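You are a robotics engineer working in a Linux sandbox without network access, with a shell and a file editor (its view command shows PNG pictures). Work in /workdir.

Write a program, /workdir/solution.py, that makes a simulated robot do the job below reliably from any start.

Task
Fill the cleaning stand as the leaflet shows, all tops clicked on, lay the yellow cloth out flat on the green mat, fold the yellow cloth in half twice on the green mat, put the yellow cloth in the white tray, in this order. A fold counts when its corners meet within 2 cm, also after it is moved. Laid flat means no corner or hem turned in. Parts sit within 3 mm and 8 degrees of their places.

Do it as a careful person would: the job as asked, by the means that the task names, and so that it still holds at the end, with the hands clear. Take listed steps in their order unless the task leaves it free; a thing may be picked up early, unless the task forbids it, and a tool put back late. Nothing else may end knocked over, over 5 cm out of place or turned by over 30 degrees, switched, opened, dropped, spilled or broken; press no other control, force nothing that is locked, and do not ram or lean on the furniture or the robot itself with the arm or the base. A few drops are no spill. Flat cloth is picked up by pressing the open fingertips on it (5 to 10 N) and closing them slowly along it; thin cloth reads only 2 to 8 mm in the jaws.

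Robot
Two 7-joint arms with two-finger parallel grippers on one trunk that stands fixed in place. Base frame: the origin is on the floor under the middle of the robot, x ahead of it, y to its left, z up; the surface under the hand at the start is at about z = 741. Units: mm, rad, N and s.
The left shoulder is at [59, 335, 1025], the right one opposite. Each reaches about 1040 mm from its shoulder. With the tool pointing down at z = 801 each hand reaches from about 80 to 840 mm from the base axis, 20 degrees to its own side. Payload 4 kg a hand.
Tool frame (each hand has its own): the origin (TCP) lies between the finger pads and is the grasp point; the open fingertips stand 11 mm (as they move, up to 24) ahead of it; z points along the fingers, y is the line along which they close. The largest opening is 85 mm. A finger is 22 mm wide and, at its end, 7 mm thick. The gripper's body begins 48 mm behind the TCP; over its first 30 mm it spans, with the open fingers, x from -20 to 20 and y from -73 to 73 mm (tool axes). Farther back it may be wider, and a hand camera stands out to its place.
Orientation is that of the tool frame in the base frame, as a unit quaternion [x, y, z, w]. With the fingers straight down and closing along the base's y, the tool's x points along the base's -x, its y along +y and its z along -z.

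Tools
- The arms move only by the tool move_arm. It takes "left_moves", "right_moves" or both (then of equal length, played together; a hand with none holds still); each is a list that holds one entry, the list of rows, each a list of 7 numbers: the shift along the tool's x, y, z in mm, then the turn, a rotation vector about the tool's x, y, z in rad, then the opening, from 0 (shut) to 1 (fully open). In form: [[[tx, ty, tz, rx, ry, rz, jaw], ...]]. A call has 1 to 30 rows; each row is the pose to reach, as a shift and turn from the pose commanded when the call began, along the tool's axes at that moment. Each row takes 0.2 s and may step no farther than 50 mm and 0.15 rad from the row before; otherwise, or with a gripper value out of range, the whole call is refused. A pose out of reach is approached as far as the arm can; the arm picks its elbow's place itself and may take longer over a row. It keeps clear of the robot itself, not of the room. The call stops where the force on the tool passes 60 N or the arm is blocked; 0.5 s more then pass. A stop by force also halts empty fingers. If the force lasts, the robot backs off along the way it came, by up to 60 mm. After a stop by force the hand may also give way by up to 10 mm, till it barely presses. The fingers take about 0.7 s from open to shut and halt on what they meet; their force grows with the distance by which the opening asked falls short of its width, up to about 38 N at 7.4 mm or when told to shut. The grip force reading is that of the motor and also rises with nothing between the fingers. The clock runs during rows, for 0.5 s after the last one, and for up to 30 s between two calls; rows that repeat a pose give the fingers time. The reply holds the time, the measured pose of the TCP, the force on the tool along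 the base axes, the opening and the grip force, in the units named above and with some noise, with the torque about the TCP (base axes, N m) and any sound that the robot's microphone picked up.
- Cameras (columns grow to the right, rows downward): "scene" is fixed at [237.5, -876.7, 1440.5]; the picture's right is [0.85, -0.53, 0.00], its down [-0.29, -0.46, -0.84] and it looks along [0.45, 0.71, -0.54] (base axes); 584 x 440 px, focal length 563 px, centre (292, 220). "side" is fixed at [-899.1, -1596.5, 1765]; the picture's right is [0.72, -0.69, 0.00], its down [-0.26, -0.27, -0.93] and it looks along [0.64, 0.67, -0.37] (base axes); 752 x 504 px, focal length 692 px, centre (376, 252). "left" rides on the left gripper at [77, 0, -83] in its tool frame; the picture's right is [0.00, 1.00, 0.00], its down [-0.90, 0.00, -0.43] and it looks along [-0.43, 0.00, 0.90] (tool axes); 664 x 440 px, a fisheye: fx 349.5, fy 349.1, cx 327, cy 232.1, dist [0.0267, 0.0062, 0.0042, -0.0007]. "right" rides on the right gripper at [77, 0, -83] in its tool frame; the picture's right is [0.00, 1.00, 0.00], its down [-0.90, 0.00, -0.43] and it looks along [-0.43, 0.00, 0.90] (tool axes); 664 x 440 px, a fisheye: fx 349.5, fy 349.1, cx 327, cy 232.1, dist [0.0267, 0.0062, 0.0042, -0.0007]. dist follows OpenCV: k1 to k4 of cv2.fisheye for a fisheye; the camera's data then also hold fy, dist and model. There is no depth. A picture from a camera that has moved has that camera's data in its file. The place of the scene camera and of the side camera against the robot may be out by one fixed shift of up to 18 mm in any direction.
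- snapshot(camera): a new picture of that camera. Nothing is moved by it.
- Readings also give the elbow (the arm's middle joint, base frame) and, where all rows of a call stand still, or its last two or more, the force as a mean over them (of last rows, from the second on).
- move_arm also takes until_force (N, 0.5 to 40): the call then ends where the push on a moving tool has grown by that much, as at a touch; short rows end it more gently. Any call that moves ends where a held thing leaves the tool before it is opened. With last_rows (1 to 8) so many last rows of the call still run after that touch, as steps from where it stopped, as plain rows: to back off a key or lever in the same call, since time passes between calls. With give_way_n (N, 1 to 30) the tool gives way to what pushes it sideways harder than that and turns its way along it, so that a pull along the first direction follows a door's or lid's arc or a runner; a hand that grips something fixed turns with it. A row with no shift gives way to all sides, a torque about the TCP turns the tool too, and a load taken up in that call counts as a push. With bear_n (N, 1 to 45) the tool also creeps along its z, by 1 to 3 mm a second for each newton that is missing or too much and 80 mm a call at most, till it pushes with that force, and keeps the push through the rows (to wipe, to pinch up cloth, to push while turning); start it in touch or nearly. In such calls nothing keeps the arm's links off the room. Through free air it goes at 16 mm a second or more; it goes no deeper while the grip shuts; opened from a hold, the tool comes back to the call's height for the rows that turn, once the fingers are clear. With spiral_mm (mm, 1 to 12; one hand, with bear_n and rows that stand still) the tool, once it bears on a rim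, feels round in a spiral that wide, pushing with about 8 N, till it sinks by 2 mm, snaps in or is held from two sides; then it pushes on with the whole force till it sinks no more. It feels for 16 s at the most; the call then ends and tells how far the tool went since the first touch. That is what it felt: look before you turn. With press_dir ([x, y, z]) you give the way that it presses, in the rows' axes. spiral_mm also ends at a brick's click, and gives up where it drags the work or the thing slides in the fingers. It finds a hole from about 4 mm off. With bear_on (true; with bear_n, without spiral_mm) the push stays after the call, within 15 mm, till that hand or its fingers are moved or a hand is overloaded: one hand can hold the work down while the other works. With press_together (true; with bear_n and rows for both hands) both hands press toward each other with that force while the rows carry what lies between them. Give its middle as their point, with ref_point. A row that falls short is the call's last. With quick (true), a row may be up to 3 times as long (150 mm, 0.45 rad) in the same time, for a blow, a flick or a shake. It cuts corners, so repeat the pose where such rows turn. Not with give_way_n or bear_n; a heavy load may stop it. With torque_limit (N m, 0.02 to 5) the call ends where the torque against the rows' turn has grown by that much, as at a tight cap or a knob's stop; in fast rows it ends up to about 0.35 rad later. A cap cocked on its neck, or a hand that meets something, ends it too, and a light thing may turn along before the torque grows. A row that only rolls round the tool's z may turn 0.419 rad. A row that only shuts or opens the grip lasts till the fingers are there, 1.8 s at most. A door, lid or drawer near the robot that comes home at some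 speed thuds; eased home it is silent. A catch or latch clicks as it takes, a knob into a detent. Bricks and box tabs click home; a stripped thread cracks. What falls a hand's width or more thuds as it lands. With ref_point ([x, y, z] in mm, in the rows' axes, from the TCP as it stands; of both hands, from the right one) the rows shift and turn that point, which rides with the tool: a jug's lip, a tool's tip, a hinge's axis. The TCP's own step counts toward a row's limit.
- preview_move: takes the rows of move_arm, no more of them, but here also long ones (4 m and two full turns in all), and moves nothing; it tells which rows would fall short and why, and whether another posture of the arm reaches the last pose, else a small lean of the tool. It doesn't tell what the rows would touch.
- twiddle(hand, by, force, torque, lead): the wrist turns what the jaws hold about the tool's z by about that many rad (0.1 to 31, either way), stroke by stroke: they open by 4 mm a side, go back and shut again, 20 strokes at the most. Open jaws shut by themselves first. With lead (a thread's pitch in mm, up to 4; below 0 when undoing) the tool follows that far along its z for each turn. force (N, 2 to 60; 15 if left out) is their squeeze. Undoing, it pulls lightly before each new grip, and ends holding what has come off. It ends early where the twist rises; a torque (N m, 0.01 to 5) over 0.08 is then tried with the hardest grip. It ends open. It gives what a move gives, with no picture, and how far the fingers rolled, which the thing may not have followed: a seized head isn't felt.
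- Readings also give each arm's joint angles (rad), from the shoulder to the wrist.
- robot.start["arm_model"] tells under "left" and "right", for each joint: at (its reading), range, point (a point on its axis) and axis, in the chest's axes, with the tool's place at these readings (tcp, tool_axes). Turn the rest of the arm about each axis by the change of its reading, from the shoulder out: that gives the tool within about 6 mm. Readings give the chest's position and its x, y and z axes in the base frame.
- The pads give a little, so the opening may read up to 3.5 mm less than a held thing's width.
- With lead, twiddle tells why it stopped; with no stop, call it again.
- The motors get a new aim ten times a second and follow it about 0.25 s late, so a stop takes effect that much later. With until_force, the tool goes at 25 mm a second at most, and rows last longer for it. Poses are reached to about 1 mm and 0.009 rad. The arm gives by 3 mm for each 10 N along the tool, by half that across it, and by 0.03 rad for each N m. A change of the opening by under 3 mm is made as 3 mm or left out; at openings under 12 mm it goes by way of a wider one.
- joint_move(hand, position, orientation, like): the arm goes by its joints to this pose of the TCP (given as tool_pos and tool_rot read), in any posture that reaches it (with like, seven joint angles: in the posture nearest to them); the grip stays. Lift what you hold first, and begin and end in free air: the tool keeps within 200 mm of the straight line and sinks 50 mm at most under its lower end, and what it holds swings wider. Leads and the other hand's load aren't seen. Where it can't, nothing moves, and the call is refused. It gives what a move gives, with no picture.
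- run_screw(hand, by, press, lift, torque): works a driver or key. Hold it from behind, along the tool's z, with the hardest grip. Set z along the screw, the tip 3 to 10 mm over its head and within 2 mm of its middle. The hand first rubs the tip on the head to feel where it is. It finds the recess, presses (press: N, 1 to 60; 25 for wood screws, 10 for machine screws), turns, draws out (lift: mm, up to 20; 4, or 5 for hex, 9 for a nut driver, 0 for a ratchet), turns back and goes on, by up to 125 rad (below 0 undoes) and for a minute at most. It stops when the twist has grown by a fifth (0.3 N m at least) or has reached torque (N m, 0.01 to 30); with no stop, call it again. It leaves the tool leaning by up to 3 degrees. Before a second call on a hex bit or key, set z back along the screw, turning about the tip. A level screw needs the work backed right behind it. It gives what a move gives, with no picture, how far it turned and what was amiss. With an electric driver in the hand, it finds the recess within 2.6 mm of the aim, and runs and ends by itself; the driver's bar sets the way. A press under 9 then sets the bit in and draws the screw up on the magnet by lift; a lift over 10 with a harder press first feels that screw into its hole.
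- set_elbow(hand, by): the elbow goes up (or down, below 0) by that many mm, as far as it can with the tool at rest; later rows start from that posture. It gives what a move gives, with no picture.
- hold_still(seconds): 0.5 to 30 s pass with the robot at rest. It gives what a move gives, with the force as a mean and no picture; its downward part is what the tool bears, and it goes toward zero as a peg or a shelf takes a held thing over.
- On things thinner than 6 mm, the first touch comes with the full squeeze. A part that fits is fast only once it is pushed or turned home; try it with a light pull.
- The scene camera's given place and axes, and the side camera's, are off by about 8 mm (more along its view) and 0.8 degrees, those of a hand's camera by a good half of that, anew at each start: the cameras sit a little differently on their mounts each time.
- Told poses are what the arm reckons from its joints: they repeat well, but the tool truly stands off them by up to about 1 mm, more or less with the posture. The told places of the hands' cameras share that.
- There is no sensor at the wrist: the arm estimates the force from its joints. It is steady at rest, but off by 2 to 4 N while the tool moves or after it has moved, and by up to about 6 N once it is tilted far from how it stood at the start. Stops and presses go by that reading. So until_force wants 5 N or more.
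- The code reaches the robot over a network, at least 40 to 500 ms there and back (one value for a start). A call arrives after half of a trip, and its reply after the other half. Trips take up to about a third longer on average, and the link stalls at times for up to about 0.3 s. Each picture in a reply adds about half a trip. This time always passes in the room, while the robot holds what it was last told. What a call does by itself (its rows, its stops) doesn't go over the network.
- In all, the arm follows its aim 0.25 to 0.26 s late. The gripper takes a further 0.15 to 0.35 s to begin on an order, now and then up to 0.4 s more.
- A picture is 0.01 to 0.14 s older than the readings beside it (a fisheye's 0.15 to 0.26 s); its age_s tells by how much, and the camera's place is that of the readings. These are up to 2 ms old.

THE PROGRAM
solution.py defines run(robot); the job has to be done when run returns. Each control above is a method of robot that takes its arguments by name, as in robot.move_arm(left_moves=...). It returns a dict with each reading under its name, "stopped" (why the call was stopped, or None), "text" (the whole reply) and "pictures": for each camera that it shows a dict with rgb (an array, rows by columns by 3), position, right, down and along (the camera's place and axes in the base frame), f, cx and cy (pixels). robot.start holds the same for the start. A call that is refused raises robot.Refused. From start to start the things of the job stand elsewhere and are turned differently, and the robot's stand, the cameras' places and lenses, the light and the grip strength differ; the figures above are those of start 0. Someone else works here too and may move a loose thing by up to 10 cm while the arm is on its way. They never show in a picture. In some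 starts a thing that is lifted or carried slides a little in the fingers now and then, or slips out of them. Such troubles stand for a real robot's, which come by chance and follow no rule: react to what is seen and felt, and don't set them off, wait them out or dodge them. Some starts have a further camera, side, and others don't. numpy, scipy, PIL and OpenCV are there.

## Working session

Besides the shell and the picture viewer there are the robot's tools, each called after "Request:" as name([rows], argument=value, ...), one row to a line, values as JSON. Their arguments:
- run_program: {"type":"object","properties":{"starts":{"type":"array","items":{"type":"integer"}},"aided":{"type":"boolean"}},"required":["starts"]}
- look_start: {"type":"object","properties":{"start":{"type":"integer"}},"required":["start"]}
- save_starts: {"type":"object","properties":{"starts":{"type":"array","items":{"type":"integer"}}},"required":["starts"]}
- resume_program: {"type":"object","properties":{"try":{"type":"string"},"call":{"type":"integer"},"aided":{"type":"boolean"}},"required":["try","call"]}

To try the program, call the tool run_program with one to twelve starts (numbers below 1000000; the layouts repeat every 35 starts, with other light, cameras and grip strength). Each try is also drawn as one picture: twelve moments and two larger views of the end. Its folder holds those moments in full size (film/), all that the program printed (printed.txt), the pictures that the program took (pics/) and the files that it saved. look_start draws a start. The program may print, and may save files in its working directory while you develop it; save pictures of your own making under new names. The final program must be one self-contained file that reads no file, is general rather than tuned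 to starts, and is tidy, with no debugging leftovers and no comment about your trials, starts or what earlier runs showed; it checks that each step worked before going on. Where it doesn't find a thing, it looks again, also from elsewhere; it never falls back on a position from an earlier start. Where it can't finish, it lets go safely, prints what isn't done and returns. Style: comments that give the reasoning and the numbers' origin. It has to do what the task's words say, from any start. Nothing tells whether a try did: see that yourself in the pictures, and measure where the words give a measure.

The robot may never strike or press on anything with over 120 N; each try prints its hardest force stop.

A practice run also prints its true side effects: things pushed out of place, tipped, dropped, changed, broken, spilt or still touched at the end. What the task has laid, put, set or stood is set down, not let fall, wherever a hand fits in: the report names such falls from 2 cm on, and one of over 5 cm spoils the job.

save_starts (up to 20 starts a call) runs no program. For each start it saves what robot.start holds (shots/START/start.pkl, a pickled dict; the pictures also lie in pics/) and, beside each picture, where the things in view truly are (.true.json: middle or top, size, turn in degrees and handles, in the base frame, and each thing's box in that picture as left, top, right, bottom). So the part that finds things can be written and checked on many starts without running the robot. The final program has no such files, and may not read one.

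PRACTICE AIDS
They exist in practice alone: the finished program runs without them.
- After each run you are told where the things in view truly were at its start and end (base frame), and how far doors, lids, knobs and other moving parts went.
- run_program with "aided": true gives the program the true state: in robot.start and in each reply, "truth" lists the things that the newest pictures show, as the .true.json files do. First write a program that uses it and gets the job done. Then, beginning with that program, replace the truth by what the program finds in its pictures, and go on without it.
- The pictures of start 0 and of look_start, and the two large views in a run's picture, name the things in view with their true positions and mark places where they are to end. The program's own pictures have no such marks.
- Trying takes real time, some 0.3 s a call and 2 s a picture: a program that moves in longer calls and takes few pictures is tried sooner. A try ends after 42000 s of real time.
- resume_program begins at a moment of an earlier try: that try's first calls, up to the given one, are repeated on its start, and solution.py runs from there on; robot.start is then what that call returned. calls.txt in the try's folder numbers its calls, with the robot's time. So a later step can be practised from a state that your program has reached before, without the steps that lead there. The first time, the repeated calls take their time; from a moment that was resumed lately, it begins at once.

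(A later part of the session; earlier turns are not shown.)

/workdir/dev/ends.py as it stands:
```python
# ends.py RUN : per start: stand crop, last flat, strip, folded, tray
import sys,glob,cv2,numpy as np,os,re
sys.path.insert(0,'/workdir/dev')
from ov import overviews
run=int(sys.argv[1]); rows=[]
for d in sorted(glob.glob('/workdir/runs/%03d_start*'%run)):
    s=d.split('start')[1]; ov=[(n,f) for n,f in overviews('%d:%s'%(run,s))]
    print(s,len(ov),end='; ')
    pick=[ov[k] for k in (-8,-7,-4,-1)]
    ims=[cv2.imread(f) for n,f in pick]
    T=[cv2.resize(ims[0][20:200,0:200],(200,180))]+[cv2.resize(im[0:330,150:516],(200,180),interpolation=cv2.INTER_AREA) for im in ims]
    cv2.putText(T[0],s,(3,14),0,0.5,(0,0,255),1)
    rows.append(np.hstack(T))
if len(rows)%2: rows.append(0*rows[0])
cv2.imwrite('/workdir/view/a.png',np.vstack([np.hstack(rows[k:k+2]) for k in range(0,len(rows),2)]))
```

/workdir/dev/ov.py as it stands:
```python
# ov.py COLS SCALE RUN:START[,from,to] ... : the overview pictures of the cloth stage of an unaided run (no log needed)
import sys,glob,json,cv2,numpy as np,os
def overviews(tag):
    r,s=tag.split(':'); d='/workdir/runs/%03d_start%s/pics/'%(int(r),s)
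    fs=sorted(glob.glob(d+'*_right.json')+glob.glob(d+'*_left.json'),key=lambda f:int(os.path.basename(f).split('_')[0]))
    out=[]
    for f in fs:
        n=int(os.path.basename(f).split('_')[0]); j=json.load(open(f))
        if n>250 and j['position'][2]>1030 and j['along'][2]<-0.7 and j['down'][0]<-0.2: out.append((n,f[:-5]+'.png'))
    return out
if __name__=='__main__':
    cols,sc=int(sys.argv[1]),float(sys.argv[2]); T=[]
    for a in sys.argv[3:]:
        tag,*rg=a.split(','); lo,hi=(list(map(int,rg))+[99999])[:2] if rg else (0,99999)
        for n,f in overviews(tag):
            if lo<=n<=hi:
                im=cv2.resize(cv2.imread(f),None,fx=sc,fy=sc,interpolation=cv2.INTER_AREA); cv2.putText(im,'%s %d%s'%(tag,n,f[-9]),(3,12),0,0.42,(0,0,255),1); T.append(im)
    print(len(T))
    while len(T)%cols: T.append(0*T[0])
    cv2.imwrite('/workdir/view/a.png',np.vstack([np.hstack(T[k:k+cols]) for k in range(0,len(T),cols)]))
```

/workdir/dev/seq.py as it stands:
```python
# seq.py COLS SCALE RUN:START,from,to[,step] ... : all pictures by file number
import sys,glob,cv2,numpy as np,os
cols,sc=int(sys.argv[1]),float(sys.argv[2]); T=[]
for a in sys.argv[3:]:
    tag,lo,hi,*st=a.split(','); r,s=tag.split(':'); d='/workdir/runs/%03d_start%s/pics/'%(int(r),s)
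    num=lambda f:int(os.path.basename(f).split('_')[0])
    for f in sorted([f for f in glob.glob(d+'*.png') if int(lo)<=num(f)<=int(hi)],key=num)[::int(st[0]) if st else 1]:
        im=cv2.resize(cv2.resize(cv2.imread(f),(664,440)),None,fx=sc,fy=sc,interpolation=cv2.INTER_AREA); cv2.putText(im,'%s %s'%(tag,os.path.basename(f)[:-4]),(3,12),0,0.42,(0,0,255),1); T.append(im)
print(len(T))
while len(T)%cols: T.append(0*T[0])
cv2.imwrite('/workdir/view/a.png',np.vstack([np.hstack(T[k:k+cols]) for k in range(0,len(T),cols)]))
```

Request:
run_program(starts=[256,257,258,259,260,261,262,263,264,265,266,267], aided=false)

```text
start 256: the program ran to its end; ended at 3046 s after 1184 calls; force stops 0; side effects: none; picture: runs/093_start256/film.png
truly, at the start (base frame, mm): screen spray bottle middle [621.0, 303.0, 787.0], turned 81.0 degrees; dust blower bulb middle [579.0, 236.0, 784.0], turned 43.0 degrees; glue remover bottle middle [432.0, 280.0, 777.0], turned -66.0 degrees; swab tube middle [504.0, 450.0, 780.0], turned 140.0 degrees; lens brush middle [559.0, 341.0, 778.0], turned -85.0 degrees; spray cap middle [483.0, 372.0, 756.0], turned 176.0 degrees; blower nozzle middle [604.0, 382.0, 751.0], turned 159.0 degrees; dropper cap middle [492.0, 306.0, 752.0], turned 2.0 degrees; swab cap middle [403.0, 343.0, 752.0], turned -153.0 degrees; yellow cloth middle [492.0, -374.0, 765.0], its own corners [[565.0, -327.0, 750.0], [568.0, -407.0, 750.0], [446.0, -432.0, 744.0], [454.0, -282.0, 757.0]], 24% lying open; green mat top [600.0, -8.0, 745.0], turned -95.0 degrees; tray top [806.0, -360.0, 747.0], turned -62.0 degrees; cleaning stand middle [701.0, 314.0, 758.0], turned -95.0 degrees; white tray middle [806.0, -360.0, 756.0], turned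 -62.0 degrees
truly, at the end (base frame, mm): screen spray bottle middle [708.0, 390.0, 795.0], turned 81.0 degrees; dust blower bulb middle [704.0, 337.0, 792.0], turned 43.0 degrees; glue remover bottle middle [700.0, 289.0, 785.0], turned -66.0 degrees; swab tube middle [696.0, 255.0, 788.0], turned 141.0 degrees; lens brush middle [693.0, 225.0, 786.0], turned -85.0 degrees; spray cap middle [708.0, 390.0, 830.0], turned 177.0 degrees; blower nozzle middle [704.0, 337.0, 845.0], turned -111.0 degrees; dropper cap middle [700.0, 289.0, 814.0], turned -103.0 degrees; swab cap middle [696.0, 255.0, 820.0], turned -152.0 degrees; yellow cloth middle [805.0, -359.0, 755.0], its own corners [[727.0, -310.0, 752.0], [726.0, -317.0, 762.0], [722.0, -311.0, 748.0], [721.0, -309.0, 750.0]], 23% lying open; green mat top [600.0, -8.0, 745.0], turned -95.0 degrees; tray top [806.0, -360.0, 747.0], turned -62.0 degrees; teal mailer left inner wall middle [478.0, -611.0, 745.0], turned to 0.0 degrees (shut 90.0, open 0.0); teal mailer left wall top middle [475.0, -648.0, 745.0], turned to 0.0 degrees (shut 90.0, open 0.0); teal mailer left front ear middle [371.0, -684.0, 745.0], turned to -0.0 degrees (shut 90.0, open 0.0); teal mailer left outer wall middle [471.0, -686.0, 745.0], turned to 0.0 degrees (shut 90.0, open 0.0)
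truly, parts that move: teal mailer left inner wall turns from 90 (shut) to 0 (open) degrees: 0 at the start, 0 to 0 on the way, 0 at the end; teal mailer left wall top turns from 90 (shut) to 0 (open) degrees: 0 at the start, 0 to 0 on the way, 0 at the end; teal mailer left front ear turns from 90 (shut) to 0 (open) degrees: -0 at the start, -0 to -0 on the way, -0 at the end; teal mailer left outer wall turns from 90 (shut) to 0 (open) degrees: 0 at the start, 0 to 0 on the way, 0 at the end; teal mailer left back ear turns from 90 (shut) to 0 (open) degrees: 0 at the start, 0 to 0 on the way, 0 at the end; teal mailer left lid wing turns from 90 (shut) to 0 (open) degrees: 0 at the start, 0 to 0 on the way, 0 at the end
Done.

start 257: the program ran to its end; ended at 1490 s after 600 calls; force stops 0; side effects: none; picture: runs/093_start257/film.png
truly, at the start (base frame, mm): screen spray bottle middle [586.0, 413.0, 779.0], turned 96.0 degrees; dust blower bulb middle [614.0, 477.0, 776.0], turned 0.0 degrees; glue remover bottle middle [600.0, 312.0, 769.0], turned 58.0 degrees; swab tube middle [519.0, 389.0, 772.0], turned -94.0 degrees; lens brush middle [455.0, 269.0, 770.0], turned -102.0 degrees; spray cap middle [607.0, 230.0, 748.0], turned -116.0 degrees; blower nozzle middle [515.0, 310.0, 743.0], turned -163.0 degrees; dropper cap middle [484.0, 228.0, 744.0], turned -72.0 degrees; swab cap middle [473.0, 374.0, 744.0], turned 146.0 degrees; yellow cloth middle [557.0, -347.0, 752.0], its own corners [[640.0, -328.0, 736.0], [600.0, -404.0, 737.0], [479.0, -362.0, 736.0], [492.0, -232.0, 736.0]], 32% lying open; green mat top [638.0, 6.0, 737.0], turned -91.0 degrees; tray top [838.0, -325.0, 739.0], turned -59.0 degrees; cleaning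 stand middle [715.0, 335.0, 750.0], turned -91.0 degrees
truly, at the end (base frame, mm): screen spray bottle middle [715.0, 411.0, 787.0], turned 107.0 degrees; dust blower bulb middle [715.0, 358.0, 784.0], turned -3.0 degrees; glue remover bottle middle [714.0, 309.0, 777.0], turned 56.0 degrees; swab tube middle [712.0, 275.0, 780.0], turned -96.0 degrees; lens brush middle [712.0, 245.0, 778.0], turned -103.0 degrees; spray cap middle [715.0, 411.0, 822.0], turned -115.0 degrees; blower nozzle middle [715.0, 358.0, 837.0], turned -129.0 degrees; dropper cap middle [714.0, 309.0, 806.0], turned -75.0 degrees; swab cap middle [712.0, 275.0, 812.0], turned 147.0 degrees; yellow cloth middle [832.0, -329.0, 744.0], its own corners [[736.0, -304.0, 742.0], [735.0, -308.0, 742.0], [737.0, -309.0, 745.0], [734.0, -306.0, 740.0]], 26% lying open; green mat top [638.0, 6.0, 737.0], turned -91.0 degrees; tray top [838.0, -325.0, 739.0], turned -59.0 degrees; teal mailer left inner wall middle [562.0, -604.0, 737.0], turned to 0.0 degrees (shut 90.0, open 0.0); teal mailer left front ear middle [461.0, -685.0, 737.0], turned to -0.0 degrees (shut 90.0, open 0.0); teal mailer left wall top middle [561.0, -641.0, 737.0], turned to 0.0 degrees (shut 90.0, open 0.0); teal mailer left outer wall middle [561.0, -679.0, 737.0], turned to 0.0 degrees (shut 90.0, open 0.0)
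truly, parts that move: teal mailer left inner wall turns from 90 (shut) to 0 (open) degrees: 0 at the start, 0 to 0 on the way, 0 at the end; teal mailer left front ear turns from 90 (shut) to 0 (open) degrees: -0 at the start, -0 to -0 on the way, -0 at the end; teal mailer left wall top turns from 90 (shut) to 0 (open) degrees: 0 at the start, 0 to 0 on the way, 0 at the end; teal mailer left outer wall turns from 90 (shut) to 0 (open) degrees: 0 at the start, 0 to 0 on the way, 0 at the end; teal mailer left back ear turns from 90 (shut) to 0 (open) degrees: 0 at the start, 0 to 0 on the way, 0 at the end; teal mailer left lid wing turns from 90 (shut) to 0 (open) degrees: 0 at the start, 0 to 0 on the way, 0 at the end
Done.

start 258: the program ran to its end; ended at 1159 s after 532 calls; force stops 0; side effects: none; picture: runs/093_start258/film.png
truly, at the start (base frame, mm): screen spray bottle middle [474.0, 407.0, 780.0], turned 150.0 degrees; dust blower bulb middle [590.0, 211.0, 776.0], turned 110.0 degrees; glue remover bottle middle [396.0, 182.0, 770.0], turned 99.0 degrees; swab tube middle [601.0, 341.0, 773.0], turned 43.0 degrees; lens brush middle [487.0, 179.0, 770.0], turned -73.0 degrees; spray cap middle [550.0, 368.0, 749.0], turned -66.0 degrees; blower nozzle middle [580.0, 292.0, 744.0], turned 172.0 degrees; dropper cap middle [478.0, 355.0, 744.0], turned 90.0 degrees; swab cap middle [526.0, 249.0, 745.0], turned -167.0 degrees; yellow cloth middle [480.0, -476.0, 754.0], its own corners [[549.0, -405.0, 741.0], [542.0, -496.0, 737.0], [417.0, -535.0, 737.0], [434.0, -398.0, 742.0]], 26% lying open; green mat top [608.0, -64.0, 738.0], turned -93.0 degrees; tray top [855.0, -383.0, 740.0], turned -59.0 degrees; cleaning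 stand middle [692.0, 262.0, 751.0], turned -93.0 degrees
truly, at the end (base frame, mm): screen spray bottle middle [695.0, 337.0, 788.0], turned 150.0 degrees; dust blower bulb middle [693.0, 283.0, 784.0], turned 106.0 degrees; glue remover bottle middle [691.0, 236.0, 778.0], turned 99.0 degrees; swab tube middle [689.0, 201.0, 781.0], turned 43.0 degrees; lens brush middle [687.0, 171.0, 778.0], turned -74.0 degrees; spray cap middle [695.0, 337.0, 823.0], turned -68.0 degrees; blower nozzle middle [694.0, 283.0, 838.0], turned -106.0 degrees; dropper cap middle [691.0, 236.0, 806.0], turned 33.0 degrees; swab cap middle [689.0, 201.0, 813.0], turned -167.0 degrees; yellow cloth middle [856.0, -383.0, 744.0], its own corners [[767.0, -352.0, 741.0], [767.0, -342.0, 745.0], [763.0, -341.0, 744.0], [766.0, -349.0, 742.0]], 26% lying open; green mat top [608.0, -64.0, 738.0], turned -93.0 degrees; tray top [855.0, -383.0, 740.0], turned -59.0 degrees; teal mailer left inner wall middle [517.0, -673.0, 737.0], turned to 0.0 degrees (shut 90.0, open 0.0); teal mailer left wall top middle [515.0, -710.0, 737.0], turned to 0.0 degrees (shut 90.0, open 0.0); teal mailer left front ear middle [413.0, -751.0, 737.0], turned to -0.0 degrees (shut 90.0, open 0.0); teal mailer left outer wall middle [513.0, -748.0, 737.0], turned to 0.0 degrees (shut 90.0, open 0.0)
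truly, parts that move: teal mailer left inner wall turns from 90 (shut) to 0 (open) degrees: 0 at the start, 0 to 0 on the way, 0 at the end; teal mailer left wall top turns from 90 (shut) to 0 (open) degrees: 0 at the start, 0 to 0 on the way, 0 at the end; teal mailer left front ear turns from 90 (shut) to 0 (open) degrees: -0 at the start, -0 to -0 on the way, -0 at the end; teal mailer left outer wall turns from 90 (shut) to 0 (open) degrees: 0 at the start, 0 to 0 on the way, 0 at the end; teal mailer left back ear turns from 90 (shut) to 0 (open) degrees: 0 at the start, 0 to 0 on the way, 0 at the end; teal mailer left lid wing turns from 90 (shut) to 0 (open) degrees: 0 at the start, 0 to 0 on the way, 0 at the end
Done.

start 259: the program ran to its end; ended at 1498 s after 679 calls; force stops 0; side effects: none; picture: runs/093_start259/film.png
truly, at the start (base frame, mm): screen spray bottle middle [520.0, 434.0, 780.0], turned -106.0 degrees; dust blower bulb middle [482.0, 291.0, 776.0], turned 106.0 degrees; glue remover bottle middle [515.0, 374.0, 770.0], turned -64.0 degrees; swab tube middle [385.0, 281.0, 773.0], turned 9.0 degrees; lens brush middle [569.0, 314.0, 770.0], turned -76.0 degrees; spray cap middle [402.0, 366.0, 749.0], turned 95.0 degrees; blower nozzle middle [454.0, 438.0, 744.0], turned -30.0 degrees; dropper cap middle [365.0, 503.0, 744.0], turned 97.0 degrees; swab cap middle [508.0, 482.0, 745.0], turned 86.0 degrees; yellow cloth middle [518.0, -348.0, 754.0], its own corners [[597.0, -316.0, 737.0], [571.0, -398.0, 737.0], [443.0, -370.0, 737.0], [438.0, -243.0, 737.0]], 31% lying open; green mat top [575.0, 53.0, 738.0], turned -89.0 degrees; tray top [740.0, -292.0, 740.0], turned -66.0 degrees; cleaning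 stand middle [642.0, 383.0, 751.0], turned -89.0 degrees
truly, at the end (base frame, mm): screen spray bottle middle [642.0, 456.0, 788.0], turned -103.0 degrees; dust blower bulb middle [642.0, 403.0, 784.0], turned 107.0 degrees; swab tube middle [643.0, 320.0, 781.0], turned 9.0 degrees; lens brush middle [642.0, 290.0, 778.0], turned -42.0 degrees; spray cap middle [642.0, 456.0, 823.0], turned 95.0 degrees; swab cap middle [643.0, 320.0, 813.0], turned -98.0 degrees; yellow cloth middle [739.0, -291.0, 744.0], its own corners [[648.0, -256.0, 741.0], [650.0, -255.0, 746.0], [647.0, -253.0, 744.0], [647.0, -252.0, 742.0]], 26% lying open; green mat top [575.0, 53.0, 738.0], turned -89.0 degrees; tray top [740.0, -292.0, 740.0], turned -66.0 degrees; teal mailer left inner wall middle [516.0, -560.0, 737.0], turned to 0.0 degrees (shut 90.0, open 0.0); teal mailer left wall top middle [516.0, -597.0, 737.0], turned to 0.0 degrees (shut 90.0, open 0.0); teal mailer left front ear middle [417.0, -644.0, 737.0], turned to -0.0 degrees (shut 90.0, open 0.0); teal mailer left outer wall middle [517.0, -635.0, 737.0], turned to 0.0 degrees (shut 90.0, open 0.0); teal mailer left back ear middle [617.0, -642.0, 737.0], turned to 0.0 degrees (shut 90.0, open 0.0); teal mailer front wall middle [417.0, -779.0, 737.0], turned to 0.0 degrees (shut 90.0, open 0.0); cleaning stand middle [642.0, 379.0, 751.0], turned -90.0 degrees
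truly, parts that move: teal mailer left inner wall turns from 90 (shut) to 0 (open) degrees: 0 at the start, 0 to 0 on the way, 0 at the end; teal mailer left wall top turns from 90 (shut) to 0 (open) degrees: 0 at the start, 0 to 0 on the way, 0 at the end; teal mailer left front ear turns from 90 (shut) to 0 (open) degrees: -0 at the start, -0 to -0 on the way, -0 at the end; teal mailer left outer wall turns from 90 (shut) to 0 (open) degrees: 0 at the start, 0 to 0 on the way, 0 at the end; teal mailer left back ear turns from 90 (shut) to 0 (open) degrees: 0 at the start, 0 to 0 on the way, 0 at the end; teal mailer left lid wing turns from 90 (shut) to 0 (open) degrees: 0 at the start, 0 to 0 on the way, 0 at the end; teal mailer front wall turns from 90 (shut) to 0 (open) degrees: 0 at the start, 0 to 0 on the way, 0 at the end
Done.

start 260: the program ran to its end; ended at 1727 s after 710 calls; force stops 0; side effects: none; picture: runs/093_start260/film.png
truly, at the start (base frame, mm): screen spray bottle middle [523.0, 427.0, 785.0], turned 167.0 degrees; dust blower bulb middle [557.0, 327.0, 782.0], turned -108.0 degrees; glue remover bottle middle [678.0, 445.0, 775.0], turned 159.0 degrees; swab tube middle [544.0, 237.0, 778.0], turned 142.0 degrees; lens brush middle [439.0, 274.0, 776.0], turned -116.0 degrees; spray cap middle [494.0, 200.0, 754.0], turned 122.0 degrees; blower nozzle middle [470.0, 352.0, 749.0], turned 177.0 degrees; dropper cap middle [458.0, 458.0, 750.0], turned -164.0 degrees; swab cap middle [383.0, 407.0, 750.0], turned -48.0 degrees; yellow cloth middle [460.0, -363.0, 758.0], its own corners [[546.0, -340.0, 742.0], [506.0, -418.0, 742.0], [392.0, -364.0, 742.0], [414.0, -238.0, 742.0]], 31% lying open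; green mat top [590.0, -26.0, 743.0], turned -90.0 degrees; tray top [758.0, -362.0, 745.0], turned -84.0 degrees; cleaning stand middle [662.0, 304.0, 756.0], turned -90.0 degrees
truly, at the end (base frame, mm): screen spray bottle middle [661.0, 378.0, 793.0], turned 168.0 degrees; dust blower bulb middle [661.0, 326.0, 790.0], turned -110.0 degrees; glue remover bottle middle [661.0, 278.0, 783.0], turned 158.0 degrees; swab tube middle [662.0, 242.0, 786.0], turned 142.0 degrees; lens brush middle [660.0, 212.0, 784.0], turned -116.0 degrees; spray cap middle [661.0, 378.0, 828.0], turned 123.0 degrees; blower nozzle middle [661.0, 326.0, 843.0], turned -136.0 degrees; dropper cap middle [661.0, 278.0, 812.0], turned -14.0 degrees; swab cap middle [662.0, 242.0, 818.0], turned -46.0 degrees; yellow cloth middle [760.0, -362.0, 749.0], its own corners [[693.0, -287.0, 747.0], [698.0, -288.0, 749.0], [698.0, -293.0, 752.0], [688.0, -288.0, 746.0]], 26% lying open; green mat top [590.0, -26.0, 743.0], turned -90.0 degrees; tray top [758.0, -362.0, 745.0], turned -84.0 degrees; teal mailer left inner wall middle [522.0, -637.0, 743.0], turned to 0.0 degrees (shut 90.0, open 0.0); teal mailer left wall top middle [521.0, -674.0, 743.0], turned to 0.0 degrees (shut 90.0, open 0.0); teal mailer left front ear middle [421.0, -720.0, 743.0], turned to -0.0 degrees (shut 90.0, open 0.0); teal mailer left outer wall middle [521.0, -712.0, 743.0], turned to 0.0 degrees (shut 90.0, open 0.0)
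truly, parts that move: teal mailer left inner wall turns from 90 (shut) to 0 (open) degrees: 0 at the start, 0 to 0 on the way, 0 at the end; teal mailer left wall top turns from 90 (shut) to 0 (open) degrees: 0 at the start, 0 to 0 on the way, 0 at the end; teal mailer left front ear turns from 90 (shut) to 0 (open) degrees: -0 at the start, -0 to -0 on the way, -0 at the end; teal mailer left outer wall turns from 90 (shut) to 0 (open) degrees: 0 at the start, 0 to 0 on the way, 0 at the end; teal mailer left back ear turns from 90 (shut) to 0 (open) degrees: 0 at the start, 0 to 0 on the way, 0 at the end; teal mailer left lid wing turns from 90 (shut) to 0 (open) degrees: 0 at the start, 0 to 0 on the way, 0 at the end
Done.

start 261: the program ran to its end; ended at 2310 s after 920 calls; force stops 0; side effects: none; picture: runs/093_start261/film.png
truly, at the start (base frame, mm): screen spray bottle middle [553.0, 445.0, 794.0], turned 29.0 degrees; dust blower bulb middle [448.0, 469.0, 790.0], turned 64.0 degrees; glue remover bottle middle [603.0, 408.0, 784.0], turned -96.0 degrees; swab tube middle [390.0, 225.0, 787.0], turned -92.0 degrees; lens brush middle [570.0, 310.0, 784.0], turned -112.0 degrees; spray cap middle [445.0, 276.0, 763.0], turned 32.0 degrees; blower nozzle middle [538.0, 260.0, 758.0], turned -20.0 degrees; dropper cap middle [742.0, 242.0, 759.0], turned -138.0 degrees; swab cap middle [403.0, 362.0, 759.0], turned 117.0 degrees; yellow cloth middle [429.0, -352.0, 768.0], its own corners [[512.0, -316.0, 751.0], [479.0, -395.0, 751.0], [354.0, -368.0, 751.0], [386.0, -252.0, 751.0]], 28% lying open; green mat top [584.0, -15.0, 752.0], turned -94.0 degrees; tray top [691.0, -402.0, 754.0], turned -85.0 degrees; cleaning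 stand middle [675.0, 309.0, 765.0], turned -94.0 degrees
truly, at the end (base frame, mm): screen spray bottle middle [680.0, 383.0, 802.0], turned 29.0 degrees; dust blower bulb middle [676.0, 330.0, 798.0], turned 61.0 degrees; glue remover bottle middle [674.0, 282.0, 792.0], turned -123.0 degrees; swab tube middle [672.0, 248.0, 795.0], turned -93.0 degrees; lens brush middle [668.0, 218.0, 792.0], turned -112.0 degrees; spray cap middle [680.0, 383.0, 837.0], turned 33.0 degrees; blower nozzle middle [676.0, 330.0, 852.0], turned -105.0 degrees; dropper cap middle [674.0, 282.0, 821.0], turned 78.0 degrees; swab cap middle [672.0, 248.0, 827.0], turned 117.0 degrees; yellow cloth middle [688.0, -403.0, 759.0], its own corners [[617.0, -333.0, 756.0], [613.0, -342.0, 757.0], [613.0, -339.0, 755.0], [619.0, -334.0, 762.0]], 26% lying open; green mat top [584.0, -15.0, 752.0], turned -94.0 degrees; tray top [691.0, -402.0, 754.0], turned -85.0 degrees; teal mailer left inner wall middle [481.0, -622.0, 751.0], turned to 0.0 degrees (shut 90.0, open 0.0); teal mailer left wall top middle [479.0, -659.0, 751.0], turned to 0.0 degrees (shut 90.0, open 0.0); teal mailer left front ear middle [376.0, -698.0, 751.0], turned to -0.0 degrees (shut 90.0, open 0.0); teal mailer left outer wall middle [476.0, -697.0, 751.0], turned to 0.0 degrees (shut 90.0, open 0.0)
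truly, parts that move: teal mailer left inner wall turns from 90 (shut) to 0 (open) degrees: 0 at the start, 0 to 0 on the way, 0 at the end; teal mailer left wall top turns from 90 (shut) to 0 (open) degrees: 0 at the start, 0 to 0 on the way, 0 at the end; teal mailer left front ear turns from 90 (shut) to 0 (open) degrees: -0 at the start, -0 to -0 on the way, -0 at the end; teal mailer left outer wall turns from 90 (shut) to 0 (open) degrees: 0 at the start, 0 to 0 on the way, 0 at the end; teal mailer left back ear turns from 90 (shut) to 0 (open) degrees: 0 at the start, 0 to 0 on the way, 0 at the end
Done.

start 262: the program ran to its end; ended at 1241 s after 536 calls; force stops 0; side effects: none; picture: runs/093_start262/film.png
truly, at the start (base frame, mm): screen spray bottle middle [420.0, 368.0, 774.0], turned -84.0 degrees; dust blower bulb middle [569.0, 360.0, 771.0], turned -26.0 degrees; glue remover bottle middle [392.0, 537.0, 764.0], turned -6.0 degrees; swab tube middle [385.0, 313.0, 767.0], turned -66.0 degrees; lens brush middle [433.0, 312.0, 765.0], turned -75.0 degrees; spray cap middle [349.0, 480.0, 743.0], turned -73.0 degrees; blower nozzle middle [562.0, 419.0, 738.0], turned 25.0 degrees; dropper cap middle [463.0, 384.0, 739.0], turned 107.0 degrees; swab cap middle [529.0, 567.0, 739.0], turned 52.0 degrees; yellow cloth middle [553.0, -315.0, 749.0], its own corners [[619.0, -242.0, 731.0], [644.0, -332.0, 731.0], [503.0, -396.0, 731.0], [469.0, -258.0, 731.0]], 30% lying open; green mat top [609.0, 102.0, 732.0], turned -83.0 degrees; tray top [926.0, -136.0, 734.0], turned -116.0 degrees; cleaning stand middle [640.0, 438.0, 745.0], turned -83.0 degrees
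truly, at the end (base frame, mm): screen spray bottle middle [632.0, 514.0, 782.0], turned -85.0 degrees; dust blower bulb middle [638.0, 460.0, 779.0], turned -31.0 degrees; glue remover bottle middle [644.0, 413.0, 772.0], turned -5.0 degrees; swab tube middle [648.0, 379.0, 775.0], turned -100.0 degrees; lens brush middle [650.0, 349.0, 773.0], turned -75.0 degrees; spray cap middle [632.0, 514.0, 817.0], turned -85.0 degrees; blower nozzle middle [638.0, 460.0, 832.0], turned -117.0 degrees; dropper cap middle [644.0, 413.0, 801.0], turned -103.0 degrees; swab cap middle [648.0, 379.0, 807.0], turned 51.0 degrees; yellow cloth middle [937.0, -135.0, 738.0], its own corners [[915.0, -40.0, 735.0], [910.0, -45.0, 741.0], [913.0, -38.0, 740.0], [916.0, -37.0, 739.0]], 26% lying open; green mat top [609.0, 102.0, 732.0], turned -83.0 degrees; tray top [926.0, -136.0, 734.0], turned -116.0 degrees; teal mailer left front ear middle [526.0, -607.0, 732.0], turned to -0.0 degrees (shut 90.0, open 0.0); teal mailer left inner wall middle [615.0, -513.0, 732.0], turned to 0.0 degrees (shut 90.0, open 0.0); teal mailer left wall top middle [619.0, -550.0, 732.0], turned to 0.0 degrees (shut 90.0, open 0.0); teal mailer left outer wall middle [624.0, -588.0, 732.0], turned to 0.0 degrees (shut 90.0, open 0.0)
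truly, parts that move: teal mailer left front ear turns from 90 (shut) to 0 (open) degrees: -0 at the start, -0 to -0 on the way, -0 at the end; teal mailer left inner wall turns from 90 (shut) to 0 (open) degrees: 0 at the start, 0 to 0 on the way, 0 at the end; teal mailer left wall top turns from 90 (shut) to 0 (open) degrees: 0 at the start, 0 to 0 on the way, 0 at the end; teal mailer left outer wall turns from 90 (shut) to 0 (open) degrees: 0 at the start, 0 to 0 on the way, 0 at the end; teal mailer left back ear turns from 90 (shut) to 0 (open) degrees: 0 at the start, 0 to 0 on the way, 0 at the end; teal mailer left lid wing turns from 90 (shut) to 0 (open) degrees: 0 at the start, 0 to 0 on the way, 0 at the end
Done.

start 263: the program ran to its end; ended at 1238 s after 545 calls; force stops 0; side effects: none; picture: runs/093_start263/film.png
truly, at the start (base frame, mm): screen spray bottle middle [554.0, 491.0, 776.0], turned 7.0 degrees; dust blower bulb middle [519.0, 273.0, 773.0], turned 8.0 degrees; glue remover bottle middle [449.0, 331.0, 766.0], turned -83.0 degrees; swab tube middle [442.0, 259.0, 769.0], turned 60.0 degrees; lens brush middle [402.0, 248.0, 767.0], turned -54.0 degrees; spray cap middle [436.0, 486.0, 745.0], turned -53.0 degrees; blower nozzle middle [360.0, 275.0, 740.0], turned -101.0 degrees; dropper cap middle [477.0, 396.0, 741.0], turned -107.0 degrees; swab cap middle [530.0, 220.0, 741.0], turned -65.0 degrees; yellow cloth middle [496.0, -381.0, 749.0], its own corners [[576.0, -338.0, 733.0], [554.0, -423.0, 733.0], [423.0, -419.0, 733.0], [396.0, -291.0, 733.0]], 33% lying open; green mat top [588.0, 10.0, 734.0], turned -86.0 degrees; tray top [898.0, -285.0, 736.0], turned -69.0 degrees; cleaning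 stand middle [635.0, 344.0, 747.0], turned -86.0 degrees; leaflet middle [930.0, 224.0, 865.0], turned -85.0 degrees
truly, at the end (base frame, mm): screen spray bottle middle [630.0, 420.0, 784.0], turned 7.0 degrees; dust blower bulb middle [634.0, 367.0, 781.0], turned 19.0 degrees; glue remover bottle middle [637.0, 319.0, 774.0], turned -83.0 degrees; swab tube middle [638.0, 284.0, 777.0], turned 103.0 degrees; lens brush middle [641.0, 254.0, 775.0], turned -54.0 degrees; spray cap middle [630.0, 420.0, 819.0], turned -53.0 degrees; blower nozzle middle [634.0, 367.0, 834.0], turned 62.0 degrees; swab cap middle [638.0, 284.0, 809.0], turned -67.0 degrees; yellow cloth middle [893.0, -289.0, 740.0], its own corners [[803.0, -255.0, 737.0], [803.0, -257.0, 742.0], [799.0, -255.0, 740.0], [801.0, -251.0, 739.0]], 26% lying open; green mat top [588.0, 10.0, 734.0], turned -86.0 degrees; tray top [898.0, -285.0, 736.0], turned -69.0 degrees; teal mailer left inner wall middle [566.0, -604.0, 734.0], turned to 0.0 degrees (shut 90.0, open 0.0); teal mailer left front ear middle [472.0, -694.0, 734.0], turned to -0.0 degrees (shut 90.0, open 0.0); teal mailer left wall top middle [568.0, -642.0, 734.0], turned to 0.0 degrees (shut 90.0, open 0.0); teal mailer left outer wall middle [571.0, -679.0, 734.0], turned to 0.0 degrees (shut 90.0, open 0.0); cleaning stand middle [635.0, 343.0, 747.0], turned -86.0 degrees
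truly, parts that move: teal mailer left inner wall turns from 90 (shut) to 0 (open) degrees: 0 at the start, 0 to 0 on the way, 0 at the end; teal mailer left front ear turns from 90 (shut) to 0 (open) degrees: -0 at the start, -0 to -0 on the way, -0 at the end; teal mailer left wall top turns from 90 (shut) to 0 (open) degrees: 0 at the start, 0 to 0 on the way, 0 at the end; teal mailer left outer wall turns from 90 (shut) to 0 (open) degrees: 0 at the start, 0 to 0 on the way, 0 at the end; teal mailer left back ear turns from 90 (shut) to 0 (open) degrees: 0 at the start, 0 to 0 on the way, 0 at the end; teal mailer left lid wing turns from 90 (shut) to 0 (open) degrees: 0 at the start, 0 to 0 on the way, 0 at the end
Done.

start 264: the program ran to its end; ended at 1044 s after 474 calls; force stops 0; side effects: none; picture: runs/093_start264/film.png
truly, at the start (base frame, mm): screen spray bottle middle [534.0, 416.0, 778.0], turned -32.0 degrees; dust blower bulb middle [532.0, 343.0, 774.0], turned -67.0 degrees; glue remover bottle middle [477.0, 477.0, 768.0], turned 1.0 degrees; swab tube middle [465.0, 337.0, 771.0], turned 81.0 degrees; lens brush middle [485.0, 215.0, 768.0], turned -93.0 degrees; spray cap middle [614.0, 258.0, 747.0], turned -59.0 degrees; blower nozzle middle [602.0, 450.0, 742.0], turned 36.0 degrees; dropper cap middle [711.0, 79.0, 745.0], turned 73.0 degrees; swab cap middle [427.0, 232.0, 743.0], turned -10.0 degrees; yellow cloth middle [509.0, -369.0, 753.0], its own corners [[585.0, -380.0, 735.0], [532.0, -438.0, 737.0], [439.0, -348.0, 735.0], [545.0, -270.0, 735.0]], 23% lying open; green mat top [602.0, -22.0, 736.0], turned -95.0 degrees; tray top [827.0, -375.0, 738.0], turned -62.0 degrees; cleaning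 stand middle [700.0, 301.0, 749.0], turned -95.0 degrees
truly, at the end (base frame, mm): screen spray bottle middle [707.0, 377.0, 786.0], turned -34.0 degrees; dust blower bulb middle [702.0, 324.0, 782.0], turned -47.0 degrees; glue remover bottle middle [698.0, 277.0, 776.0], turned 1.0 degrees; swab tube middle [696.0, 241.0, 779.0], turned 78.0 degrees; lens brush middle [692.0, 211.0, 776.0], turned -93.0 degrees; spray cap middle [707.0, 377.0, 821.0], turned -106.0 degrees; blower nozzle middle [702.0, 324.0, 836.0], turned -133.0 degrees; dropper cap middle [698.0, 277.0, 805.0], turned 57.0 degrees; swab cap middle [696.0, 241.0, 811.0], turned -10.0 degrees; yellow cloth middle [827.0, -375.0, 744.0], its own corners [[738.0, -336.0, 739.0], [741.0, -335.0, 746.0], [738.0, -331.0, 745.0], [739.0, -336.0, 741.0]], 25% lying open; green mat top [602.0, -22.0, 736.0], turned -95.0 degrees; tray top [827.0, -375.0, 738.0], turned -62.0 degrees; teal mailer left inner wall middle [486.0, -626.0, 735.0], turned to 0.0 degrees (shut 90.0, open 0.0); teal mailer left wall top middle [483.0, -663.0, 735.0], turned to 0.0 degrees (shut 90.0, open 0.0); teal mailer left front ear middle [380.0, -700.0, 735.0], turned to -0.0 degrees (shut 90.0, open 0.0); teal mailer left outer wall middle [480.0, -701.0, 735.0], turned to 0.0 degrees (shut 90.0, open 0.0)
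truly, parts that move: teal mailer left inner wall turns from 90 (shut) to 0 (open) degrees: 0 at the start, 0 to 0 on the way, 0 at the end; teal mailer left wall top turns from 90 (shut) to 0 (open) degrees: 0 at the start, 0 to 0 on the way, 0 at the end; teal mailer left front ear turns from 90 (shut) to 0 (open) degrees: -0 at the start, -0 to -0 on the way, -0 at the end; teal mailer left outer wall turns from 90 (shut) to 0 (open) degrees: 0 at the start, 0 to 0 on the way, 0 at the end; teal mailer left back ear turns from 90 (shut) to 0 (open) degrees: 0 at the start, 0 to 0 on the way, 0 at the end
Done.

start 265: the program ran to its end; ended at 1262 s after 539 calls; force stops 0; side effects: none; picture: runs/093_start265/film.png
truly, at the start (base frame, mm): screen spray bottle middle [500.0, 509.0, 779.0], turned -129.0 degrees; dust blower bulb middle [534.0, 426.0, 776.0], turned -68.0 degrees; glue remover bottle middle [507.0, 265.0, 769.0], turned 81.0 degrees; swab tube middle [652.0, 338.0, 772.0], turned 142.0 degrees; lens brush middle [465.0, 306.0, 770.0], turned -90.0 degrees; spray cap middle [469.0, 364.0, 748.0], turned -177.0 degrees; blower nozzle middle [567.0, 351.0, 743.0], turned -96.0 degrees; dropper cap middle [569.0, 290.0, 744.0], turned -157.0 degrees; swab cap middle [620.0, 265.0, 744.0], turned -45.0 degrees; yellow cloth middle [497.0, -358.0, 753.0], its own corners [[570.0, -305.0, 736.0], [576.0, -395.0, 737.0], [434.0, -411.0, 736.0], [391.0, -269.0, 736.0]], 33% lying open; green mat top [620.0, 23.0, 737.0], turned -97.0 degrees; tray top [820.0, -329.0, 739.0], turned -90.0 degrees; cleaning stand middle [728.0, 343.0, 750.0], turned -97.0 degrees
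truly, at the end (base frame, mm): screen spray bottle middle [736.0, 418.0, 787.0], turned -127.0 degrees; dust blower bulb middle [731.0, 365.0, 784.0], turned -66.0 degrees; glue remover bottle middle [726.0, 317.0, 777.0], turned 78.0 degrees; swab tube middle [721.0, 283.0, 780.0], turned 140.0 degrees; lens brush middle [718.0, 253.0, 778.0], turned -90.0 degrees; spray cap middle [736.0, 418.0, 822.0], turned -175.0 degrees; blower nozzle middle [731.0, 365.0, 838.0], turned -112.0 degrees; dropper cap middle [726.0, 317.0, 806.0], turned -64.0 degrees; swab cap middle [721.0, 283.0, 812.0], turned -47.0 degrees; yellow cloth middle [822.0, -323.0, 744.0], its own corners [[754.0, -251.0, 744.0], [757.0, -255.0, 746.0], [752.0, -253.0, 740.0], [751.0, -251.0, 742.0]], 25% lying open; green mat top [620.0, 23.0, 737.0], turned -97.0 degrees; tray top [820.0, -329.0, 739.0], turned -90.0 degrees; teal mailer left inner wall middle [486.0, -577.0, 737.0], turned to 0.0 degrees (shut 90.0, open 0.0); teal mailer left wall top middle [482.0, -614.0, 737.0], turned to 0.0 degrees (shut 90.0, open 0.0); teal mailer left front ear middle [377.0, -648.0, 737.0], turned to -0.0 degrees (shut 90.0, open 0.0); teal mailer left outer wall middle [477.0, -652.0, 737.0], turned to 0.0 degrees (shut 90.0, open 0.0)
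truly, parts that move: teal mailer left inner wall turns from 90 (shut) to 0 (open) degrees: 0 at the start, 0 to 0 on the way, 0 at the end; teal mailer left wall top turns from 90 (shut) to 0 (open) degrees: 0 at the start, 0 to 0 on the way, 0 at the end; teal mailer left front ear turns from 90 (shut) to 0 (open) degrees: -0 at the start, -0 to -0 on the way, -0 at the end; teal mailer left outer wall turns from 90 (shut) to 0 (open) degrees: 0 at the start, 0 to 0 on the way, 0 at the end; teal mailer left back ear turns from 90 (shut) to 0 (open) degrees: 0 at the start, 0 to 0 on the way, 0 at the end; teal mailer left lid wing turns from 90 (shut) to 0 (open) degrees: 0 at the start, 0 to 0 on the way, 0 at the end
Done.

start 266: the program ran to its end; ended at 2754 s after 1052 calls; force stops 0; side effects: none; picture: runs/093_start266/film.png
truly, at the start (base frame, mm): screen spray bottle middle [461.0, 386.0, 793.0], turned 101.0 degrees; dust blower bulb middle [523.0, 490.0, 789.0], turned 164.0 degrees; glue remover bottle middle [591.0, 421.0, 783.0], turned 45.0 degrees; swab tube middle [518.0, 307.0, 786.0], turned 104.0 degrees; lens brush middle [576.0, 303.0, 783.0], turned -112.0 degrees; spray cap middle [649.0, 426.0, 762.0], turned -5.0 degrees; blower nozzle middle [498.0, 236.0, 757.0], turned 173.0 degrees; dropper cap middle [665.0, 497.0, 757.0], turned 150.0 degrees; swab cap middle [645.0, 314.0, 758.0], turned -93.0 degrees; yellow cloth middle [652.0, -413.0, 768.0], its own corners [[720.0, -364.0, 749.0], [729.0, -444.0, 749.0], [590.0, -456.0, 749.0], [637.0, -325.0, 768.0]], 23% lying open; green mat top [687.0, 9.0, 751.0], turned -86.0 degrees; tray top [897.0, -335.0, 753.0], turned -100.0 degrees
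truly, at the end (base frame, mm): screen spray bottle middle [727.0, 418.0, 801.0], turned 101.0 degrees; dust blower bulb middle [732.0, 365.0, 797.0], turned 163.0 degrees; glue remover bottle middle [735.0, 317.0, 791.0], turned 42.0 degrees; swab tube middle [737.0, 283.0, 794.0], turned 68.0 degrees; lens brush middle [739.0, 253.0, 791.0], turned -112.0 degrees; spray cap middle [727.0, 418.0, 836.0], turned -40.0 degrees; blower nozzle middle [732.0, 365.0, 851.0], turned -100.0 degrees; swab cap middle [737.0, 283.0, 826.0], turned -94.0 degrees; yellow cloth middle [885.0, -328.0, 756.0], its own corners [[827.0, -254.0, 760.0], [822.0, -251.0, 757.0], [820.0, -251.0, 754.0], [817.0, -256.0, 753.0]], 27% lying open; green mat top [687.0, 9.0, 751.0], turned -86.0 degrees; tray top [897.0, -335.0, 753.0], turned -100.0 degrees; teal mailer left front ear middle [571.0, -696.0, 750.0], turned to -0.0 degrees (shut 90.0, open 0.0); teal mailer left inner wall middle [665.0, -606.0, 750.0], turned to 0.0 degrees (shut 90.0, open 0.0); teal mailer left wall top middle [668.0, -643.0, 750.0], turned to 0.0 degrees (shut 90.0, open 0.0)
truly, parts that move: teal mailer left front ear turns from 90 (shut) to 0 (open) degrees: -0 at the start, -0 to -0 on the way, -0 at the end; teal mailer left inner wall turns from 90 (shut) to 0 (open) degrees: 0 at the start, 0 to 0 on the way, 0 at the end; teal mailer left wall top turns from 90 (shut) to 0 (open) degrees: 0 at the start, 0 to 0 on the way, 0 at the end; teal mailer left back ear turns from 90 (shut) to 0 (open) degrees: 0 at the start, 0 to 0 on the way, 0 at the end; teal mailer left outer wall turns from 90 (shut) to 0 (open) degrees: 0 at the start, 0 to 0 on the way, 0 at the end; teal mailer left lid wing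 turns from 90 (shut) to 0 (open) degrees: 0 at the start, 0 to 0 on the way, 0 at the end
Done.

start 267: the program ran to its end; ended at 1265 s after 515 calls; force stops 0; side effects: none; picture: runs/093_start267/film.png
truly, at the start (base frame, mm): screen spray bottle middle [530.0, 463.0, 777.0], turned 88.0 degrees; dust blower bulb middle [594.0, 286.0, 773.0], turned -100.0 degrees; glue remover bottle middle [441.0, 376.0, 767.0], turned -114.0 degrees; swab tube middle [511.0, 400.0, 770.0], turned 45.0 degrees; lens brush middle [543.0, 290.0, 767.0], turned -67.0 degrees; spray cap middle [469.0, 304.0, 746.0], turned 125.0 degrees; blower nozzle middle [553.0, 387.0, 741.0], turned -88.0 degrees; dropper cap middle [532.0, 247.0, 741.0], turned 102.0 degrees; swab cap middle [610.0, 394.0, 742.0], turned 116.0 degrees; yellow cloth middle [542.0, -362.0, 749.0], its own corners [[624.0, -334.0, 752.0], [602.0, -415.0, 734.0], [459.0, -407.0, 734.0], [451.0, -262.0, 734.0]], 34% lying open; green mat top [625.0, -23.0, 735.0], turned -91.0 degrees; tray top [887.0, -361.0, 737.0], turned -116.0 degrees
truly, at the end (base frame, mm): screen spray bottle middle [704.0, 382.0, 785.0], turned 88.0 degrees; dust blower bulb middle [703.0, 328.0, 781.0], turned -134.0 degrees; glue remover bottle middle [702.0, 281.0, 775.0], turned -114.0 degrees; swab tube middle [699.0, 246.0, 778.0], turned 46.0 degrees; lens brush middle [699.0, 216.0, 775.0], turned -67.0 degrees; spray cap middle [704.0, 382.0, 820.0], turned 126.0 degrees; blower nozzle middle [703.0, 327.0, 835.0], turned -124.0 degrees; dropper cap middle [702.0, 281.0, 803.0], turned -119.0 degrees; swab cap middle [699.0, 246.0, 810.0], turned 94.0 degrees; yellow cloth middle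 [894.0, -354.0, 740.0], its own corners [[867.0, -257.0, 739.0], [868.0, -262.0, 741.0], [867.0, -266.0, 743.0], [864.0, -255.0, 738.0]], 27% lying open; green mat top [625.0, -23.0, 735.0], turned -91.0 degrees; tray top [887.0, -361.0, 737.0], turned -116.0 degrees; teal mailer left inner wall middle [548.0, -633.0, 734.0], turned to 0.0 degrees (shut 90.0, open 0.0); teal mailer left wall top middle [547.0, -670.0, 734.0], turned to 0.0 degrees (shut 90.0, open 0.0); teal mailer left front ear middle [446.0, -714.0, 734.0], turned to -0.0 degrees (shut 90.0, open 0.0); teal mailer left outer wall middle [546.0, -708.0, 734.0], turned to 0.0 degrees (shut 90.0, open 0.0)
truly, parts that move: teal mailer left inner wall turns from 90 (shut) to 0 (open) degrees: 0 at the start, 0 to 0 on the way, 0 at the end; teal mailer left wall top turns from 90 (shut) to 0 (open) degrees: 0 at the start, 0 to 0 on the way, 0 at the end; teal mailer left front ear turns from 90 (shut) to 0 (open) degrees: -0 at the start, -0 to -0 on the way, -0 at the end; teal mailer left outer wall turns from 90 (shut) to 0 (open) degrees: 0 at the start, 0 to 0 on the way, 0 at the end; teal mailer left back ear turns from 90 (shut) to 0 (open) degrees: 0 at the start, 0 to 0 on the way, 0 at the end; teal mailer left lid wing turns from 90 (shut) to 0 (open) degrees: 0 at the start, 0 to 0 on the way, 0 at the end
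Done.
```

```bash
cd /workdir && cp solution.py dev/solution_r93.py && cp -r dev/src dev/src_r93 && python3 dev/ends.py 93
```

```text
256 33; 257 18; 258 14; 259 17; 260 23; 261 27; 262 14; 263 14; 264 13; 265 15; 266 28; 267 18; 
```

View /workdir/view/a.png

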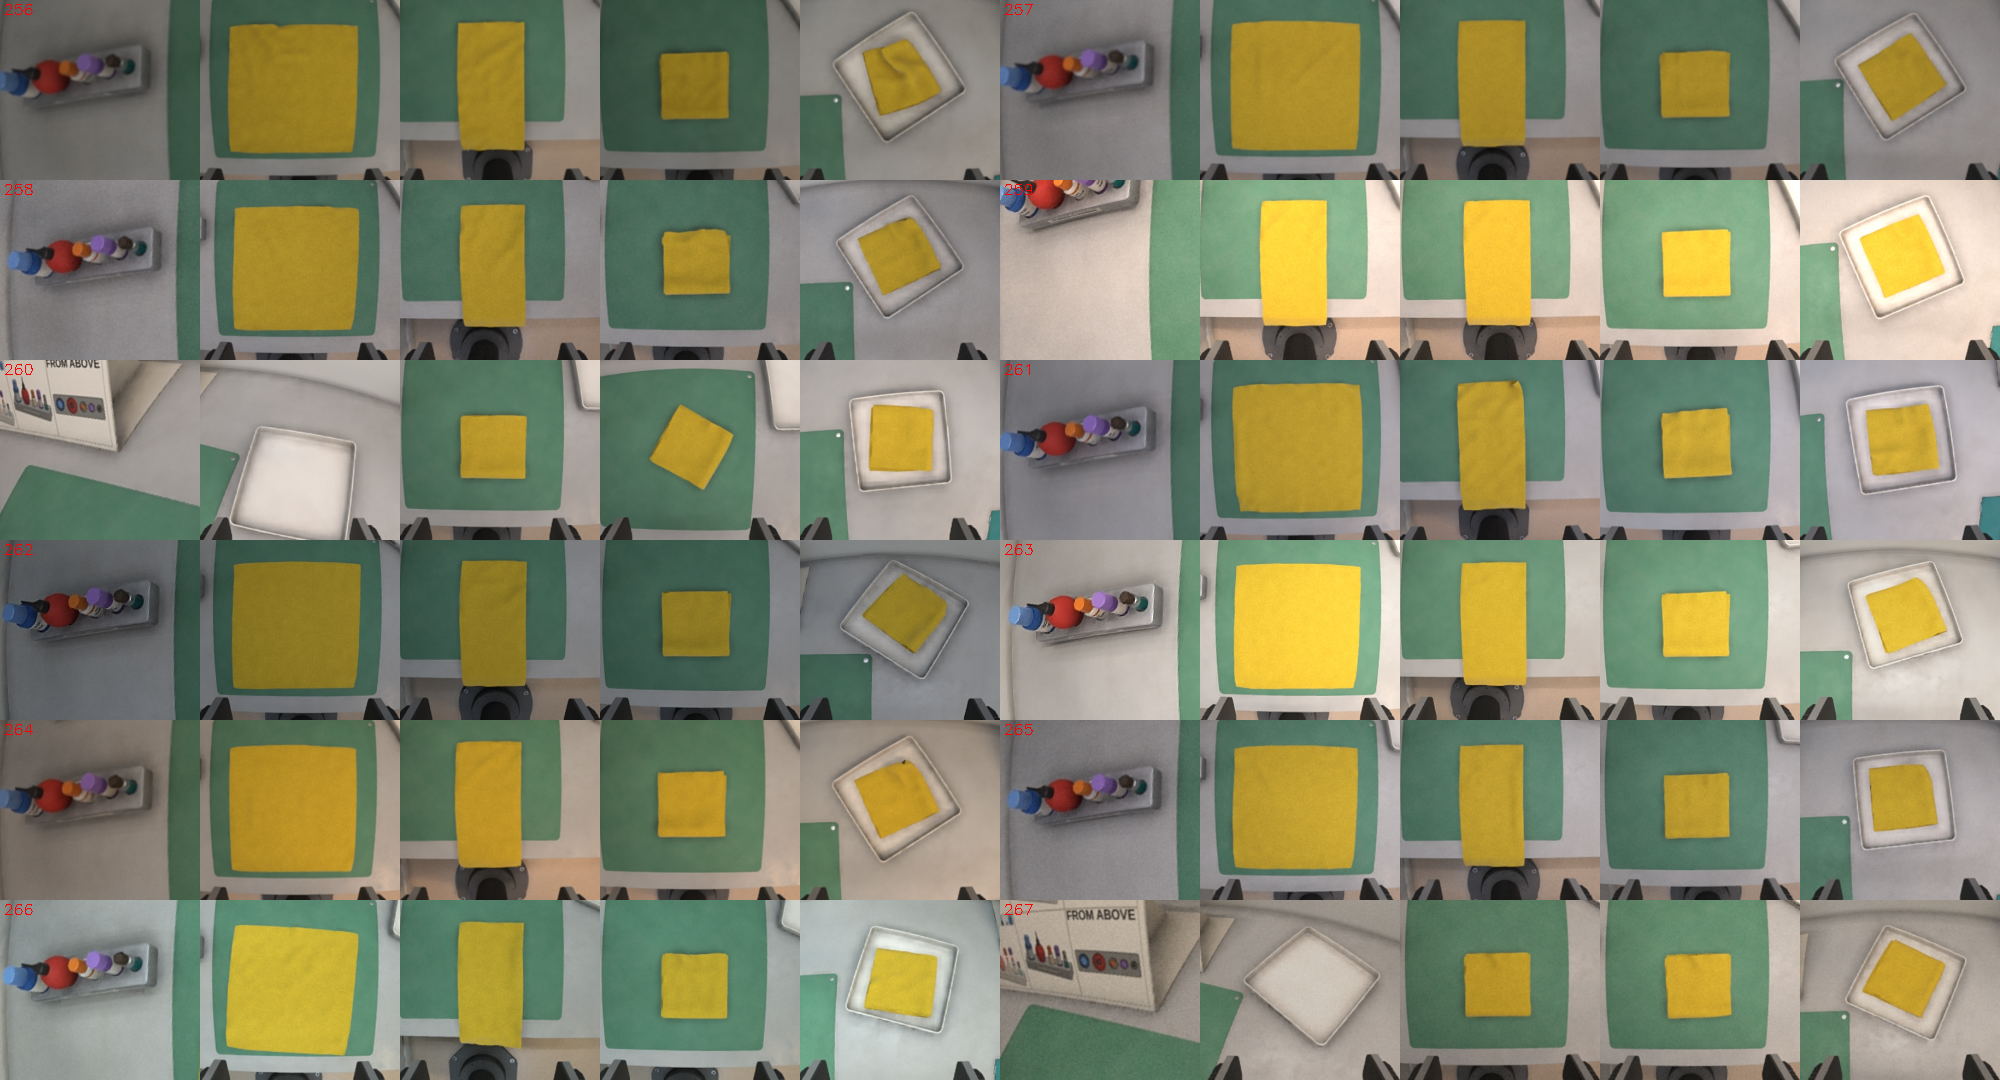

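```bash
cd /workdir && python3 dev/ov.py 10 0.3 93:256,380 93:261,380 93:266,380
```

```text
82
```

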